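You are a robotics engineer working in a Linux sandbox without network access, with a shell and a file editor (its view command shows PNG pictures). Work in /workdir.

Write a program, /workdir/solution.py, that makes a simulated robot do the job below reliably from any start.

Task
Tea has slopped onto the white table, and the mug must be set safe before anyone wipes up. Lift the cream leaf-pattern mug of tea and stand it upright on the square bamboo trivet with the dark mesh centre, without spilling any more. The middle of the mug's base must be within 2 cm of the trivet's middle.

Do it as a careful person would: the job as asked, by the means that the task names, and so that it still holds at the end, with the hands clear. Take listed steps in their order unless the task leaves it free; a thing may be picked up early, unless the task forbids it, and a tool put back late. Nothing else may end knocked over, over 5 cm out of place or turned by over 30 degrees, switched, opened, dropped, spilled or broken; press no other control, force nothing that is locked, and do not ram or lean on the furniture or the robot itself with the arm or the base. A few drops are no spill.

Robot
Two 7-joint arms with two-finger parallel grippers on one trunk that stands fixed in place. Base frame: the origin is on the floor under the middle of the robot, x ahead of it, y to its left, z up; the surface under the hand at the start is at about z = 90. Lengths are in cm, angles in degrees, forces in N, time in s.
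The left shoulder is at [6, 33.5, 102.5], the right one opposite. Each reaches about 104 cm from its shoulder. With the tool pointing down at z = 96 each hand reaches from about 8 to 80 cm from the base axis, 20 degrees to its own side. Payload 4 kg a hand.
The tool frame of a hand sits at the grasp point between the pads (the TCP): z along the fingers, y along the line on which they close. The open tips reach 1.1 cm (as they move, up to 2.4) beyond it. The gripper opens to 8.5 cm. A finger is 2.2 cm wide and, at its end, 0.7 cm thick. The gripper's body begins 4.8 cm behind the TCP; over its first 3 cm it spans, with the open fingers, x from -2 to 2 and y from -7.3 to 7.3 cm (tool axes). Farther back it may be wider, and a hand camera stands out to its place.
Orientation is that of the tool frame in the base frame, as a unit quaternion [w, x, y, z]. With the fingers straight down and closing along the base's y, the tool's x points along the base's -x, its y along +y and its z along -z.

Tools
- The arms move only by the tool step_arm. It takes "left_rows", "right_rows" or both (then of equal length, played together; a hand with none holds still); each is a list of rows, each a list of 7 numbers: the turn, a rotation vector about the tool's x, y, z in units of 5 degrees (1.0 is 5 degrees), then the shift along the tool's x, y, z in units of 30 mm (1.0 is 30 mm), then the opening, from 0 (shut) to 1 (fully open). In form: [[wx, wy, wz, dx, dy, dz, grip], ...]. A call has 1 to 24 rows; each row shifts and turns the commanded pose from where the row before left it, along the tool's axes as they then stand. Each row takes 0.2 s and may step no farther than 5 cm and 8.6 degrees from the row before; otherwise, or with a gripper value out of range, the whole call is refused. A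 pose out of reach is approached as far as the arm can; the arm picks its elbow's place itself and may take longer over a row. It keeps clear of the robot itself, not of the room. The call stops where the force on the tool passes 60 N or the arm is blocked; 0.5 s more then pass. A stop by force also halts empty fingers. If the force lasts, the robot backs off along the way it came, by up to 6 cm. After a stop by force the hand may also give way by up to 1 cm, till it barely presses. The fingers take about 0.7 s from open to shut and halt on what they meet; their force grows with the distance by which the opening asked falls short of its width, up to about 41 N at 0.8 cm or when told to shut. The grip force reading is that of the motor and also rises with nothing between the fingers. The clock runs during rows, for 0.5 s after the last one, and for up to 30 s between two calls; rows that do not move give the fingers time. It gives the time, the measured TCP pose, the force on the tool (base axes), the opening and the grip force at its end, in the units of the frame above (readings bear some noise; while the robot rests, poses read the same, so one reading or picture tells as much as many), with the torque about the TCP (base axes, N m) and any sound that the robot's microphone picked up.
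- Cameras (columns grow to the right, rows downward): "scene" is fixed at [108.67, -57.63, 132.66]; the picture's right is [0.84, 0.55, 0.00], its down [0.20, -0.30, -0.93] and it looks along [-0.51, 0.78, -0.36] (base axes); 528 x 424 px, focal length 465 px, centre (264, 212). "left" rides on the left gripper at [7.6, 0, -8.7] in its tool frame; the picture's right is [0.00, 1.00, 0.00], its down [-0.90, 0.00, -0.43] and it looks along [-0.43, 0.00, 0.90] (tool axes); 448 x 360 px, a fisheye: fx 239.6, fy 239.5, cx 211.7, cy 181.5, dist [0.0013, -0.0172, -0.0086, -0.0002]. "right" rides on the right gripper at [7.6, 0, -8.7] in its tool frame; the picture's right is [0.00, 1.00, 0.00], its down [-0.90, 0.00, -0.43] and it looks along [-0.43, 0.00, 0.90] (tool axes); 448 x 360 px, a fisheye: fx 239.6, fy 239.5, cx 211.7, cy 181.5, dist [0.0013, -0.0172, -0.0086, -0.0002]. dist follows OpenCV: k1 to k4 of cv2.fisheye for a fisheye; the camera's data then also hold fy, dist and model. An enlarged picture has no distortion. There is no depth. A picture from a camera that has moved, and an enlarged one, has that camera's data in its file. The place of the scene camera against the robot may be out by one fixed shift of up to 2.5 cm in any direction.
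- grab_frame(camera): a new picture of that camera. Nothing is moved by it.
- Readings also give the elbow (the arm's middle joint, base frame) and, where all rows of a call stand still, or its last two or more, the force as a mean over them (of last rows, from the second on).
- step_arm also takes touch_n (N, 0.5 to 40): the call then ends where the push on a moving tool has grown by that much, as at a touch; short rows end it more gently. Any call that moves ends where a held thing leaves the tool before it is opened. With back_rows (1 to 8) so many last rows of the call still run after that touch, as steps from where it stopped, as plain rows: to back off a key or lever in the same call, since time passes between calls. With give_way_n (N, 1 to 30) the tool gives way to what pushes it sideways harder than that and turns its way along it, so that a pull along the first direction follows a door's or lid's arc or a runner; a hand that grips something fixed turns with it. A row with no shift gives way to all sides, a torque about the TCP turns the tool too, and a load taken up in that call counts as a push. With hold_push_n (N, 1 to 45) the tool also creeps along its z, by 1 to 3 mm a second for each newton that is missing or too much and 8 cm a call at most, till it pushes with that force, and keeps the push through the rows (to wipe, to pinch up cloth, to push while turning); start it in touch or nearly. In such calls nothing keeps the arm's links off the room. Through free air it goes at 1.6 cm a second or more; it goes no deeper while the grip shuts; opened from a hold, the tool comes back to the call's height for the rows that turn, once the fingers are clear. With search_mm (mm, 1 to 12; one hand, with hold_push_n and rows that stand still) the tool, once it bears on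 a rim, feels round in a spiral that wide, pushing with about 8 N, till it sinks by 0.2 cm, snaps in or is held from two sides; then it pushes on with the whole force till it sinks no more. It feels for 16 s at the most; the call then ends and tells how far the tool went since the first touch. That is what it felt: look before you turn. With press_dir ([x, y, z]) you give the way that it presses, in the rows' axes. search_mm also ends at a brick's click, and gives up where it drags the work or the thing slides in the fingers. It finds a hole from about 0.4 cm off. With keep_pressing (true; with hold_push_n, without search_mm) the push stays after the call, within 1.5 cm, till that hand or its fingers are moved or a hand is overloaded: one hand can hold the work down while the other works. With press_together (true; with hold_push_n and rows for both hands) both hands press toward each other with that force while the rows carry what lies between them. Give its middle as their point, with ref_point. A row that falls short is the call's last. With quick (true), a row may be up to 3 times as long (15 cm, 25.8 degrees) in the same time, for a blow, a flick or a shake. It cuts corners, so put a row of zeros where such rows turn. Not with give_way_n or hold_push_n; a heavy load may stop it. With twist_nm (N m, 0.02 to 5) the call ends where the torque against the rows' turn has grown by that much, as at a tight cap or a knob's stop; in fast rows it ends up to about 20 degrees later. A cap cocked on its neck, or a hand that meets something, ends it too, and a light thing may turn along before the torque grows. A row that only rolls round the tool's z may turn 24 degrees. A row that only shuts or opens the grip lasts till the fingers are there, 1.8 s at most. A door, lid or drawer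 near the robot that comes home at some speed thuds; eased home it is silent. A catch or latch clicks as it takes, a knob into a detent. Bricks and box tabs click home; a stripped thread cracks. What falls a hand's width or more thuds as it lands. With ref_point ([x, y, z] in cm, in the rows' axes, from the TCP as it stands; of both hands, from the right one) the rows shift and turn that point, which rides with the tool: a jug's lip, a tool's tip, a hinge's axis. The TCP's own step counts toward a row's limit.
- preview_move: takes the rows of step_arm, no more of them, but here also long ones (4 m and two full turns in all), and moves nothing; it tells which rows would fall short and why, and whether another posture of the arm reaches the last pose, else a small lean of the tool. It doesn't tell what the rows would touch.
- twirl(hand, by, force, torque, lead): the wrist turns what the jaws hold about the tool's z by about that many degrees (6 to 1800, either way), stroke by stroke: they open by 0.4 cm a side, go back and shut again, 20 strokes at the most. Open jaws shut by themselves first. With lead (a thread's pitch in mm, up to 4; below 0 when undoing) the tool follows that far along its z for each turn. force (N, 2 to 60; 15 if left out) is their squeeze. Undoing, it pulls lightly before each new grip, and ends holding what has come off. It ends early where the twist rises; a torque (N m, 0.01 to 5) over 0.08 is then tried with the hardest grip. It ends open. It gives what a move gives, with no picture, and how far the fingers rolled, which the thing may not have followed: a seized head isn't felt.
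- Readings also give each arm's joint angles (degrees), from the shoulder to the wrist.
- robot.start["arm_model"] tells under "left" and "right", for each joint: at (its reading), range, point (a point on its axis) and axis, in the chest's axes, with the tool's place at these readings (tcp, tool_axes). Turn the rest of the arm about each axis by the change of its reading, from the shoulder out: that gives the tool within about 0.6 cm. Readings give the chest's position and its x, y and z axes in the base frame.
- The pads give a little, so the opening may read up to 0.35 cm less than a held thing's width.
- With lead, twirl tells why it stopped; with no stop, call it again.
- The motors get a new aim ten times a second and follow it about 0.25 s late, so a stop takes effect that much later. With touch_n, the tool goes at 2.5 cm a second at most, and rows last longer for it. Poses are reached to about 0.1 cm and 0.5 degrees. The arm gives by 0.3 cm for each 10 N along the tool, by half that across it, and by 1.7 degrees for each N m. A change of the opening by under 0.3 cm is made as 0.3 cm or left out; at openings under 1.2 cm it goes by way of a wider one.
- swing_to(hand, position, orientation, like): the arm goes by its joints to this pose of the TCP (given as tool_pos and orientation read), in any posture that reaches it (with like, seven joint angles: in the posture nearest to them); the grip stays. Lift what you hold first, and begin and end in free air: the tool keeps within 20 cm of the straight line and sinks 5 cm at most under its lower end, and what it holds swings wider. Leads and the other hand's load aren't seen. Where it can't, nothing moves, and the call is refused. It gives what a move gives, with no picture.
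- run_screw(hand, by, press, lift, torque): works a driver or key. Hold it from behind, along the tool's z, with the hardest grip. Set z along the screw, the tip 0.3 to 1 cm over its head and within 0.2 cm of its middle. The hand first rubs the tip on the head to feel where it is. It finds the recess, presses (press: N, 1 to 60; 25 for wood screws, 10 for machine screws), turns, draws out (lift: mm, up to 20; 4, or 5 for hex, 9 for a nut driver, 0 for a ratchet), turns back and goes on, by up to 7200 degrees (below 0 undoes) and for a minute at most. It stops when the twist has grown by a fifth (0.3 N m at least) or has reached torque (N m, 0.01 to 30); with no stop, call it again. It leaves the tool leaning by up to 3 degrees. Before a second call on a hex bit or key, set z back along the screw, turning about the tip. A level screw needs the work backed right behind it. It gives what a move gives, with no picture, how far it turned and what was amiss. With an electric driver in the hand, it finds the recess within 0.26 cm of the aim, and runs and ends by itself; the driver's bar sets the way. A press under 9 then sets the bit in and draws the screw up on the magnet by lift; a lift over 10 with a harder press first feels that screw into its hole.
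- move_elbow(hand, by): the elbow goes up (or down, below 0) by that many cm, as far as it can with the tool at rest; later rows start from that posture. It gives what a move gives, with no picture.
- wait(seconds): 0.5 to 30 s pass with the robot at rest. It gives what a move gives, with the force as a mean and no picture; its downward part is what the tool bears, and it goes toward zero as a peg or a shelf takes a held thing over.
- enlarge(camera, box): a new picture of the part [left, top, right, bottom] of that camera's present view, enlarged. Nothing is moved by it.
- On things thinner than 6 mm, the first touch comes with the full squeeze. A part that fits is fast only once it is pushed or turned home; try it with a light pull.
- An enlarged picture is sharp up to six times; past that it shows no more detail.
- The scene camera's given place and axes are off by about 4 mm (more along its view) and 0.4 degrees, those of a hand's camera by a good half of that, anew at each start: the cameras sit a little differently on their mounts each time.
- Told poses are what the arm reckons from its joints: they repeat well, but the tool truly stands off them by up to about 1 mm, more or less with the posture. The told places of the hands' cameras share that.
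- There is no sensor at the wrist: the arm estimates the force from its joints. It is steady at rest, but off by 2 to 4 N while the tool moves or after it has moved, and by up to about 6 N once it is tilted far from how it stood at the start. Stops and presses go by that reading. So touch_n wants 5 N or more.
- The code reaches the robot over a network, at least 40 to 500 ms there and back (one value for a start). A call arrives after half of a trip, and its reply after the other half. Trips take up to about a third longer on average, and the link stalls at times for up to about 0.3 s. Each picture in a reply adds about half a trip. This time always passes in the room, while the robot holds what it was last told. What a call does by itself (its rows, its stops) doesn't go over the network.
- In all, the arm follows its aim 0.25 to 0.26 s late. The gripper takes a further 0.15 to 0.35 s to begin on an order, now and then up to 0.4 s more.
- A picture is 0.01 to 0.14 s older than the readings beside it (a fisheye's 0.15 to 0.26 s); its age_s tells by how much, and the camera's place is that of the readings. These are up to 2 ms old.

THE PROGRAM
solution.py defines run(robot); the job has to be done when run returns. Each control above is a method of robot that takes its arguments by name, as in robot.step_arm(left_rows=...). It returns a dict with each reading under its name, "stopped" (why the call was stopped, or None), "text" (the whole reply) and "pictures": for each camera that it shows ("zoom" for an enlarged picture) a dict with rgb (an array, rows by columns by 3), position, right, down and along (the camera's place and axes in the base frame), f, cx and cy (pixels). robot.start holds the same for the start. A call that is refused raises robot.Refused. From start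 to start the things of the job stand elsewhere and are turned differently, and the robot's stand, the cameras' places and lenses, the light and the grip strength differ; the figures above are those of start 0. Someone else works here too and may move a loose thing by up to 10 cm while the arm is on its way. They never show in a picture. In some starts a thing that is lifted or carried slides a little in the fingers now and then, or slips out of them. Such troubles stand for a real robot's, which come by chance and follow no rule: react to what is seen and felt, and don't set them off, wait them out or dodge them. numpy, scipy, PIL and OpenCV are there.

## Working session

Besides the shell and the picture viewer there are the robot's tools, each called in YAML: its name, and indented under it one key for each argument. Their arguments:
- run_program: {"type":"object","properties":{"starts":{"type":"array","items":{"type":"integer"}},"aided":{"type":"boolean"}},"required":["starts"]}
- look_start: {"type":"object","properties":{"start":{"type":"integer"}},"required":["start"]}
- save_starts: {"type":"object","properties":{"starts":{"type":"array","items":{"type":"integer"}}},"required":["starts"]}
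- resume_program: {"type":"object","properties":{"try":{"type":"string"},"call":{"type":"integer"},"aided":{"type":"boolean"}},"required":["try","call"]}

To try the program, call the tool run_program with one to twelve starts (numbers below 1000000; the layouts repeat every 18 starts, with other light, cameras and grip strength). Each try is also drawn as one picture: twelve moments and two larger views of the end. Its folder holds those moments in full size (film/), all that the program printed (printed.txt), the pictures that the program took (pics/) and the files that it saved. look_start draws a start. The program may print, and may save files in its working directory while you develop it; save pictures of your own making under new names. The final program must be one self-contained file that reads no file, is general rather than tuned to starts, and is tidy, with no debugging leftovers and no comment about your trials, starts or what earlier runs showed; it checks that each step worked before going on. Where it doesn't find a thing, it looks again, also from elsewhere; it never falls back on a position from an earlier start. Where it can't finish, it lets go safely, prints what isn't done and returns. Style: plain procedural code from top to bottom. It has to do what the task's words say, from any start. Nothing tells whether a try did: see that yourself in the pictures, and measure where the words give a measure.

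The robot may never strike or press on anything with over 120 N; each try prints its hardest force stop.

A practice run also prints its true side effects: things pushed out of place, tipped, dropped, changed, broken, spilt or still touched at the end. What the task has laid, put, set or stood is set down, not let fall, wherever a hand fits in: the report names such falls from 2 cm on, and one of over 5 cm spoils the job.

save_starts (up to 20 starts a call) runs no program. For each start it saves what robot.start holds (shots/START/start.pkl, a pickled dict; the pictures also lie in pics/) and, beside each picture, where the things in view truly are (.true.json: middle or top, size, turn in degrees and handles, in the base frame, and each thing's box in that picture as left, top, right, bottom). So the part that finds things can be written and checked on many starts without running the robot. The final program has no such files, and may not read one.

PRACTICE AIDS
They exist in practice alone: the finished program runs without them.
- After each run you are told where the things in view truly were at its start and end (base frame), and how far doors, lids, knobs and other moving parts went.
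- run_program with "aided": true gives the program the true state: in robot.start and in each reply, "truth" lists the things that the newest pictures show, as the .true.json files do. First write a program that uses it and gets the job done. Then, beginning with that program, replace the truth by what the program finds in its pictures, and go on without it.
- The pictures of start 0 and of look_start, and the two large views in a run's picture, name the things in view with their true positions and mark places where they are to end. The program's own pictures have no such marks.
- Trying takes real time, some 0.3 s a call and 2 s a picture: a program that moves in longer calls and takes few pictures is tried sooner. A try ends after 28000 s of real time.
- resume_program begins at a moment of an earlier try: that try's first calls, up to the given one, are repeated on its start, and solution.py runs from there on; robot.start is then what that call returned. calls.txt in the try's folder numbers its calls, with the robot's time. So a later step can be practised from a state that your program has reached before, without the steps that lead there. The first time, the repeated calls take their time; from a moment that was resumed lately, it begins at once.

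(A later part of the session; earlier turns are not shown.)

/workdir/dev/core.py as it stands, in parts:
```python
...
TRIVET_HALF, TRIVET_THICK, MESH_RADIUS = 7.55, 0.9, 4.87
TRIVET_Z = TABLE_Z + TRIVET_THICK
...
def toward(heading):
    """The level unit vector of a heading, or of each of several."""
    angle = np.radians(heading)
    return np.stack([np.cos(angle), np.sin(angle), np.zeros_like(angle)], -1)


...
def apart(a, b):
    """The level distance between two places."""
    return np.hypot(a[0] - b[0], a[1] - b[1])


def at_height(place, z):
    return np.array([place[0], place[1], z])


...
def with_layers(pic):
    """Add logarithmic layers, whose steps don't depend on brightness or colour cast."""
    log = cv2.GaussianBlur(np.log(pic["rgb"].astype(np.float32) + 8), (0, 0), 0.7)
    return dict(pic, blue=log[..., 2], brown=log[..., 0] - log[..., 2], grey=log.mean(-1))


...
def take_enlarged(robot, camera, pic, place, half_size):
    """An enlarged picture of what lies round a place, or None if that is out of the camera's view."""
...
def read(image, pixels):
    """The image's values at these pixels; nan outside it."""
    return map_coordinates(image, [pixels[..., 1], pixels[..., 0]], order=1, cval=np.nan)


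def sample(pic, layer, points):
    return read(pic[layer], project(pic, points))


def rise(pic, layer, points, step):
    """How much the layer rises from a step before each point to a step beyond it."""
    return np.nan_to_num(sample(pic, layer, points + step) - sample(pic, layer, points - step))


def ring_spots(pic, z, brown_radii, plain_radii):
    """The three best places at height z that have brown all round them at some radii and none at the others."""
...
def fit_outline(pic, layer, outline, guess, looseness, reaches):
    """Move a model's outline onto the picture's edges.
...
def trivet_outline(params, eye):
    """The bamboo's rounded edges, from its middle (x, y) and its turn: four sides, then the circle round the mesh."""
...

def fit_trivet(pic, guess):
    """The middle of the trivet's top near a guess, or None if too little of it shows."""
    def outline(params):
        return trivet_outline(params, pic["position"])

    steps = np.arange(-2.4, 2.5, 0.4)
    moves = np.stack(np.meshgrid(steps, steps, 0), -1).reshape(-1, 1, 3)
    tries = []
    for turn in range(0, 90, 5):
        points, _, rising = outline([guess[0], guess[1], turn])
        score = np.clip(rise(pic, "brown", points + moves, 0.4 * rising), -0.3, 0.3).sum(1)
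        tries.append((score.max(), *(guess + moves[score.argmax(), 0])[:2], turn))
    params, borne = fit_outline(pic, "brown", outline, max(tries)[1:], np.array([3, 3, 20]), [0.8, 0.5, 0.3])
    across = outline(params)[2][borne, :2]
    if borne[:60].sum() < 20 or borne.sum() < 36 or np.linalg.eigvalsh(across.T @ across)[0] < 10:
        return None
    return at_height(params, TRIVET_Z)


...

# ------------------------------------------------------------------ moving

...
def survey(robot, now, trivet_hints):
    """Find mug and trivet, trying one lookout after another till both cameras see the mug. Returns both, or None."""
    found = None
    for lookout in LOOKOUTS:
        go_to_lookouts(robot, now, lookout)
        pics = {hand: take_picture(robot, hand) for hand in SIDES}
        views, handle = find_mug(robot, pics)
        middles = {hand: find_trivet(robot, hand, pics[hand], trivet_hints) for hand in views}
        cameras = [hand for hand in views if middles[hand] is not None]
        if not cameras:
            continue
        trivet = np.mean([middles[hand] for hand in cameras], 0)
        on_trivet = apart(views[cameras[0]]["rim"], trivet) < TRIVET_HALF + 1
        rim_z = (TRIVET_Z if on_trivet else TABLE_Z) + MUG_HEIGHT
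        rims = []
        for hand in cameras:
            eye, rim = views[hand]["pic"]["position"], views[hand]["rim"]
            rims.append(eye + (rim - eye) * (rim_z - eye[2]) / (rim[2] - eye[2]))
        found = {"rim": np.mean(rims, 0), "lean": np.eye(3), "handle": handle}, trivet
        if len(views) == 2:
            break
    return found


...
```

View /workdir/dev/tri.png

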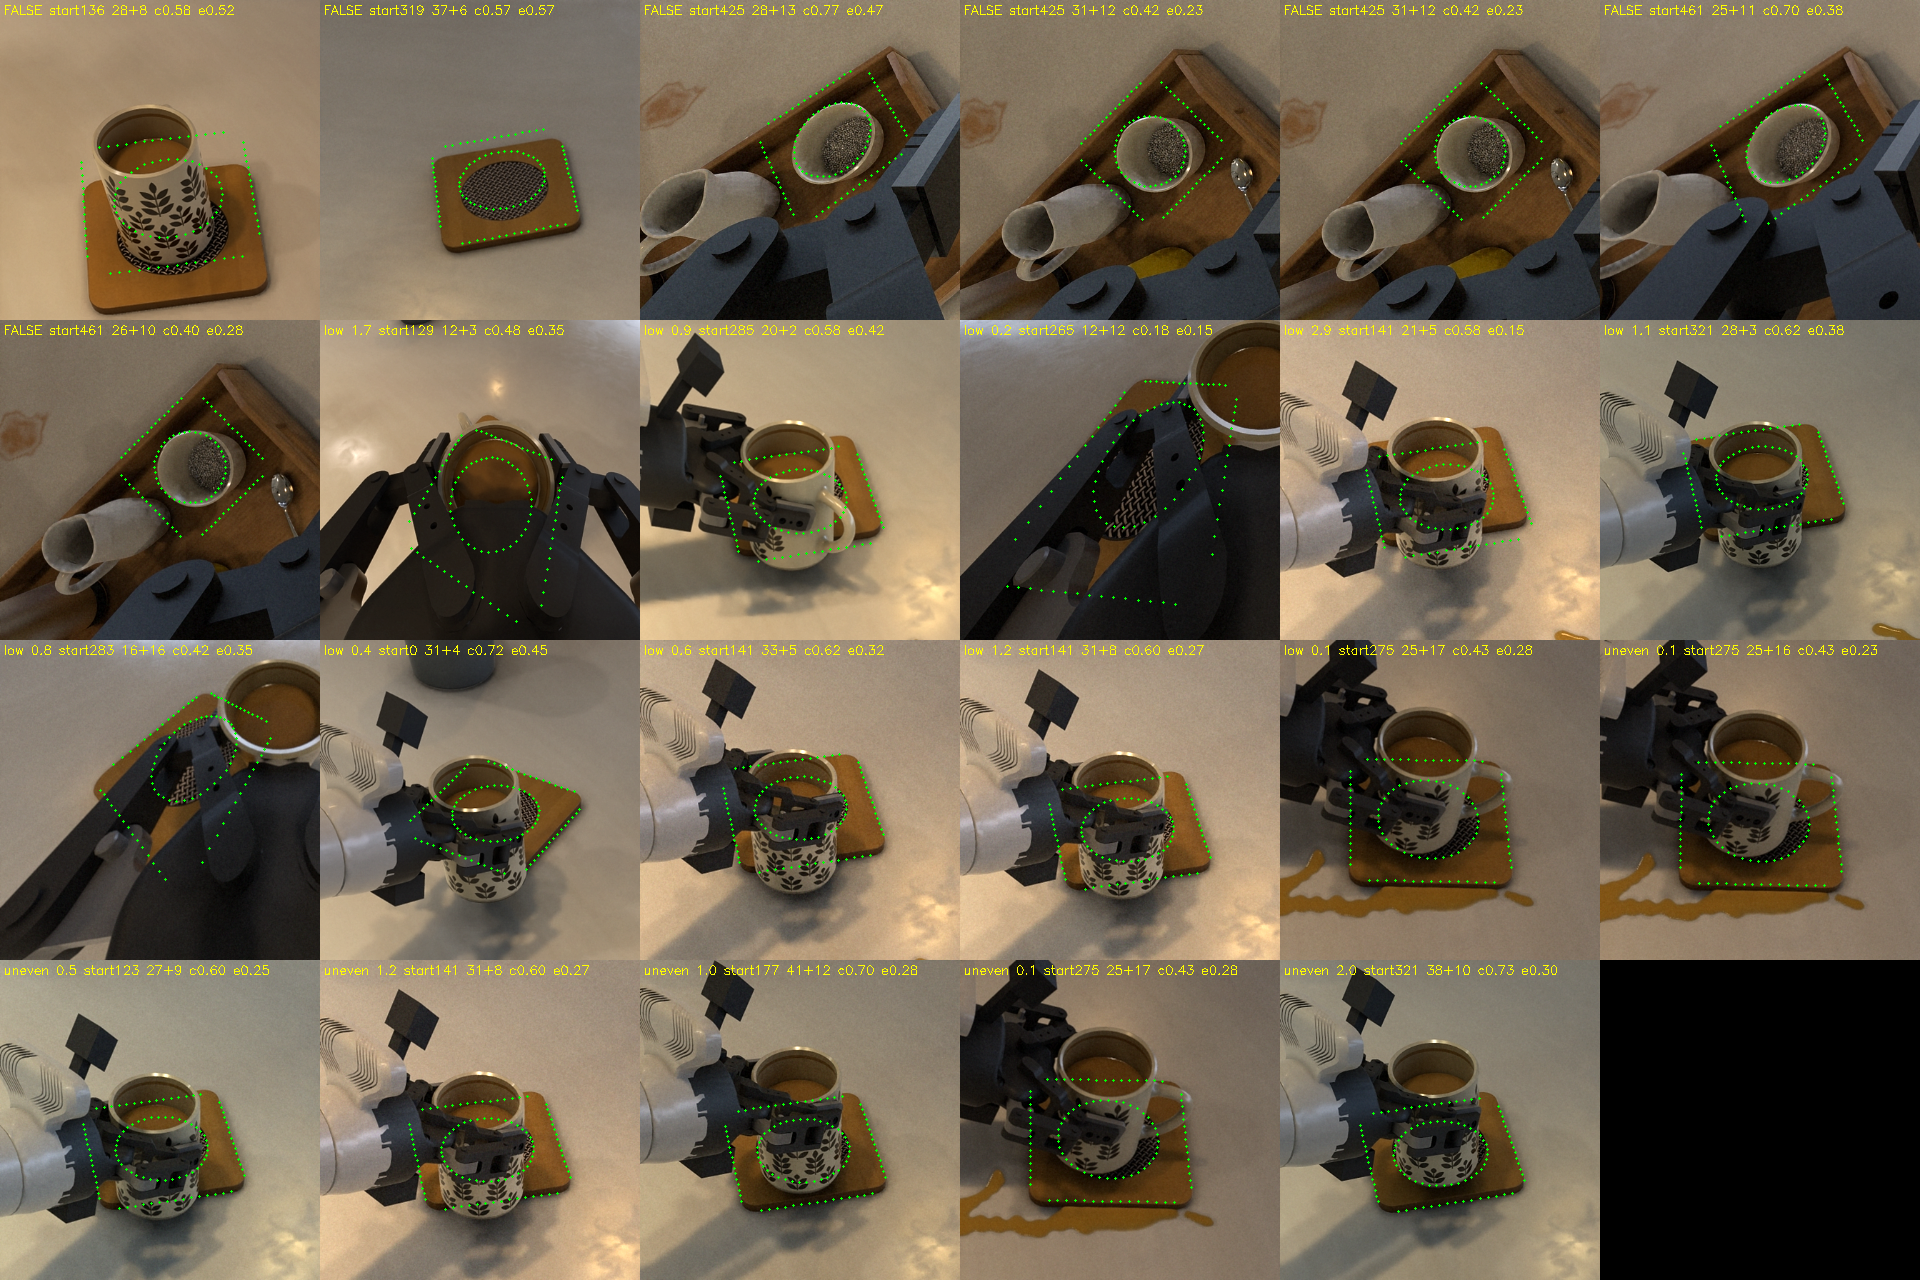

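```bash
cd /workdir && cat > /tmp/an2.py <<'EOF'
import pickle,sys,numpy as np
sys.path.insert(0,'/workdir/dev')
from core import *
P,N=pickle.load(open('/tmp/tri.pkl','rb')); R=pickle.load(open('/tmp/triR.pkl','rb'))
np.set_printoptions(precision=2,suppress=True,linewidth=200)
pos=[r for r in R if r[0]=='P']
def grp(e):
    d=apart(e['mug'],e['true']) if e['mug'] is not None else 99
    return ('carry' if e['carry'] else 'survey')+(' on' if d<3 else ' near' if d<14 else ' far')
for v,name in ((3,'fixed'),(4,'free')):
    for g in sorted({grp(e) for e in P}):
        S=[r for r in pos if grp(P[r[1]])==g]
        print(name,g,len(S),'tot',np.percentile([r[v]['sq']+r[v]['ci'] for r in S],[0,2,10,50]),'contrast',np.percentile([r[v]['contrast'] for r in S],[0,2,10,50]),'even',np.percentile([r[v]['even'] for r in S],[0,2,10,50]),'err',np.percentile([apart(r[v]['p'],P[r[1]]['true']) for r in S],[50,90,100]))
    neg=[r for r in R if r[0]=='N' and apart(r[v]['p'],N[r[1]]['true'])>10]
    print(' neg top',sorted([(int(r[v]['sq']+r[v]['ci']),round(float(r[v]['contrast']),2),round(float(r[v]['even']),2)) for r in neg])[::-1][:12])
    print(' neg top even',sorted([(round(float(r[v]['even']),2),int(r[v]['sq']+r[v]['ci'])) for r in neg])[::-1][:8])
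for r in pos:
    e=P[r[1]]
    if grp(e).startswith('survey') and r[3]['sq']+r[3]['ci']<44: print(e['run'],e['t'],e['cam'],grp(e),r[3]['sq'],r[3]['ci'],'free',r[4]['sq'],r[4]['ci'],round(r[3]['even'],2))
EOF
python3 /tmp/an2.py
```

```text
fixed carry far 85 tot [36.   41.68 50.4  61.  ] contrast [0.68 0.72 0.77 1.  ] even [0.52 0.56 0.71 1.  ] err [0.56 0.87 1.21]
fixed carry near 140 tot [20.   22.78 32.9  49.  ] contrast [0.18 0.46 0.52 0.72] even [0.15 0.18 0.3  0.57] err [0.55 1.24 4.11]
fixed carry on 70 tot [15.   22.38 32.9  44.  ] contrast [0.47 0.48 0.53 0.64] even [0.1  0.2  0.4  0.54] err [0.51 1.29 3.83]
fixed survey far 77 tot [46.   48.56 52.   64.  ] contrast [0.8  0.81 0.82 1.  ] even [0.73 0.79 0.82 1.  ] err [0.5  0.91 1.39]
fixed survey near 3 tot [48.   48.24 49.2  54.  ] contrast [0.88 0.88 0.89 0.92] even [0.8  0.8  0.82 0.88] err [0.63 0.77 0.8 ]
fixed survey on 79 tot [35.   36.12 40.8  47.  ] contrast [0.5  0.53 0.58 0.75] even [0.4  0.44 0.52 0.7 ] err [0.38 0.69 1.13]
 neg top [(43, 0.42, 0.23), (43, 0.42, 0.23), (41, 0.77, 0.47), (39, 0.42, 0.23), (38, 0.42, 0.23), (36, 0.7, 0.38), (36, 0.4, 0.28), (34, 0.4, 0.22), (33, 0.75, 0.4), (32, 0.65, 0.33), (31, 0.42, 0.27), (30, 0.78, 0.38)]
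 neg top even [(0.47, 41), (0.43, 9), (0.43, 8), (0.42, 27), (0.42, 11), (0.42, 8), (0.42, 8), (0.4, 33)]
free carry far 85 tot [48.   57.36 61.4  79.  ] contrast [0.68 0.72 0.77 1.  ] even [0.52 0.56 0.71 1.  ] err [0.56 0.89 1.59]
free carry near 140 tot [19.   21.78 31.9  61.  ] contrast [0.18 0.43 0.53 0.72] even [0.07 0.15 0.32 0.57] err [0.61 1.44 4.14]
free carry on 70 tot [15.   22.76 40.8  54.  ] contrast [0.43 0.44 0.5  0.65] even [0.23 0.29 0.36 0.53] err [0.66 1.51 3.83]
free survey far 77 tot [51.   58.16 65.6  79.  ] contrast [0.82 0.82 0.82 1.  ] even [0.73 0.8  0.82 1.  ] err [0.54 1.07 1.38]
free survey near 3 tot [61.  61.4 63.  71. ] contrast [0.88 0.88 0.89 0.92] even [0.8  0.8  0.81 0.87] err [0.75 0.8  0.81]
free survey on 79 tot [45.   48.12 51.   61.  ] contrast [0.48 0.53 0.6  0.75] even [0.4  0.45 0.53 0.72] err [0.42 0.85 1.52]
 neg top [(45, 0.75, 0.52), (42, 0.42, 0.2), (40, 0.42, 0.2), (35, 0.63, 0.32), (34, 0.7, 0.38), (34, 0.42, 0.1), (32, 0.77, 0.4), (32, 0.75, 0.38), (31, 0.52, 0.33), (31, 0.4, 0.28), (31, 0.4, 0.23), (31, 0.35, 0.18)]
 neg top even [(0.52, 45), (0.43, 9), (0.43, 8), (0.42, 11), (0.42, 8), (0.4, 32), (0.38, 34), (0.38, 32)]
009_start112 103.7 left survey on 31 7 free 48 15 0.73
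010_start118 85.9 left survey on 30 11 free 33 20 0.7
010_start122 90.2 left survey on 17 18 free 47 5 0.72
011_start141 107.6 left survey on 31 11 free 37 18 0.7
011_start143 108.0 left survey on 30 11 free 46 13 0.7
013_start112 110.2 left survey on 31 11 free 48 17 0.77
013_start112 110.2 left survey on 31 9 free 46 17 0.77
013_start118 89.0 left survey on 30 10 free 35 19 0.7
014_start141 115.5 left survey on 31 11 free 34 17 0.7
014_start143 207.6 left survey on 29 13 free 48 16 0.72
014_start161 105.5 left survey on 27 10 free 42 16 0.72
014_start177 111.9 left survey on 32 11 free 34 17 0.72
014_start178 114.9 left survey on 26 9 free 37 19 0.6
018_start250 88.9 left survey on 33 9 free 35 16 0.58
019_start267 179.8 left survey on 30 10 free 35 17 0.73
020_start273 266.2 left survey on 24 17 free 46 12 0.7
020_start285 381.2 left survey on 33 10 free 37 21 0.78
020_start301 344.8 left survey on 22 17 free 32 13 0.67
024_start425 203.0 left survey on 31 12 free 39 11 0.63
```

```bash
cd /workdir && python3 - <<'EOF'
p='dev/core.py'
s=open(p).read()
old=s[s.index('def fit_trivet('):s.index('# ------------------------------------------------------------------ moving')]
new='''def bamboo_share(pic, params):
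    """The share of the way round the mesh along which evenly lit bamboo shows, with nothing brown beyond it."""
    turns = np.arange(0, 360, 6.0)
    middle, ways = at_height(params, TRIVET_Z), toward(params[2] + turns)
    edge = TRIVET_HALF / np.abs(toward(turns)).max(1, keepdims=True)
    inside, outside = middle + (np.minimum(edge, 9) + MESH_RADIUS) / 2 * ways, middle + (edge + 2) * ways
    grey = sample(pic, "grey", inside)[sample(pic, "brown", inside) - sample(pic, "brown", outside) > 0.25]
    return grey.size and (np.abs(grey - np.median(grey)) < 0.2).sum() / len(turns)


def fit_trivet(pic, guess, least_share):
    """The middle of the trivet's top near a guess, or None if too little of its edges or its bamboo shows."""
    def outline(params):
        return trivet_outline(params, pic["position"])

    steps = np.arange(-2.4, 2.5, 0.4)
    moves = np.stack(np.meshgrid(steps, steps, 0), -1).reshape(-1, 1, 3)
    tries = []
    for turn in range(0, 90, 5):
        points, _, rising = outline([guess[0], guess[1], turn])
        score = np.clip(rise(pic, "brown", points + moves, 0.4 * rising), -0.3, 0.3).sum(1)
        tries.append((score.max(), *(guess + moves[score.argmax(), 0])[:2], turn))
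    params, borne = fit_outline(pic, "brown", outline, max(tries)[1:], np.array([3, 3, 20]), [0.8, 0.5, 0.3])
    across = outline(params)[2][borne, :2]
    if borne[:60].sum() < 20 or borne.sum() < 36 or np.linalg.eigvalsh(across.T @ across)[0] < 10:
        return None
    return at_height(params, TRIVET_Z) if bamboo_share(pic, params) >= least_share else None


def find_trivet(robot, camera, pic, hints):
    """The middle of the trivet's top as this camera sees it, or None. It is sought at the hints first.

    At a hint it may be half hidden. Elsewhere most of it has to show, lest another wooden thing pass for it.
    """
    for spots, least_share in (hints, 0.25), (ring_spots(pic, TRIVET_Z, [6.3], [3.2, 11.5]), 0.6):
        for spot in spots:
            enlarged = take_enlarged(robot, camera, pic, spot, 14)
            middle = enlarged and fit_trivet(enlarged, spot, least_share)
            if middle is not None:
                return middle
    return None


'''
s=s.replace(old,new)
old='''        if not cameras:
            continue
        trivet = np.mean'''
new='''        if not cameras or apart(middles[cameras[0]], middles[cameras[-1]]) > 4:
            continue
        trivet = np.mean'''
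assert old in s
s=s.replace(old,new)
open(p,'w').write(s)
EOF
cat > /tmp/chk.py <<'EOF'
import pickle,sys,numpy as np
sys.path.insert(0,'/workdir/dev')
from core import *
P,N=pickle.load(open('/tmp/tri.pkl','rb')); R=pickle.load(open('/tmp/triR.pkl','rb'))
ok=lambda f: f['sq']>=20 and f['sq']+f['ci']>=36 and f['eig']>=10
neg=[];pos=[]
for r in R:
    e=(P if r[0]=='P' else N)[r[1]]; f=r[3]; err=apart(f['p'],e['true'])
    if r[0]=='N' and err>10 and f['sq']+f['ci']>=20: neg.append(bamboo_share(with_layers(e['pic']),f['p']))
    if r[0]=='P' and ok(f): pos.append((bamboo_share(with_layers(e['pic']),f['p']),not e['carry'] and (e['mug'] is None or apart(e['mug'],e['true'])>14)))
print('neg max',max(neg),len(neg),'| open-view min',min(s for s,o in pos if o),'| hinted under .25:',sum(s<.25 for s,o in pos),'of',len(pos))
EOF
python3 /tmp/chk.py; grep -n -E "swing_to|move_elbow" runs/023_start425/calls.txt | head -30
```

```text
neg max 0.4666666666666667 68 | open-view min 0.7333333333333333 | hinted under .25: 1 of 410
1:1 4.2 s swing_to
3:3 11.8 s swing_to
10:10 19.8 s swing_to
11:11 21.8 s move_elbow
59:59 108.0 s swing_to
74:74 120.9 s swing_to
75:75 123.3 s move_elbow
88:88 156.4 s swing_to
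99:99 165.2 s swing_to
100:100 168.3 s swing_to
108:108 175.8 s swing_to
109:109 179.0 s swing_to
110:110 183.3 s swing_to
111:111 185.2 s move_elbow
121:121 213.0 s swing_to
135:135 225.2 s swing_to
136:136 226.8 s move_elbow
157:157 268.8 s swing_to
164:164 276.8 s swing_to
165:165 278.8 s move_elbow
206:206 347.7 s swing_to
```

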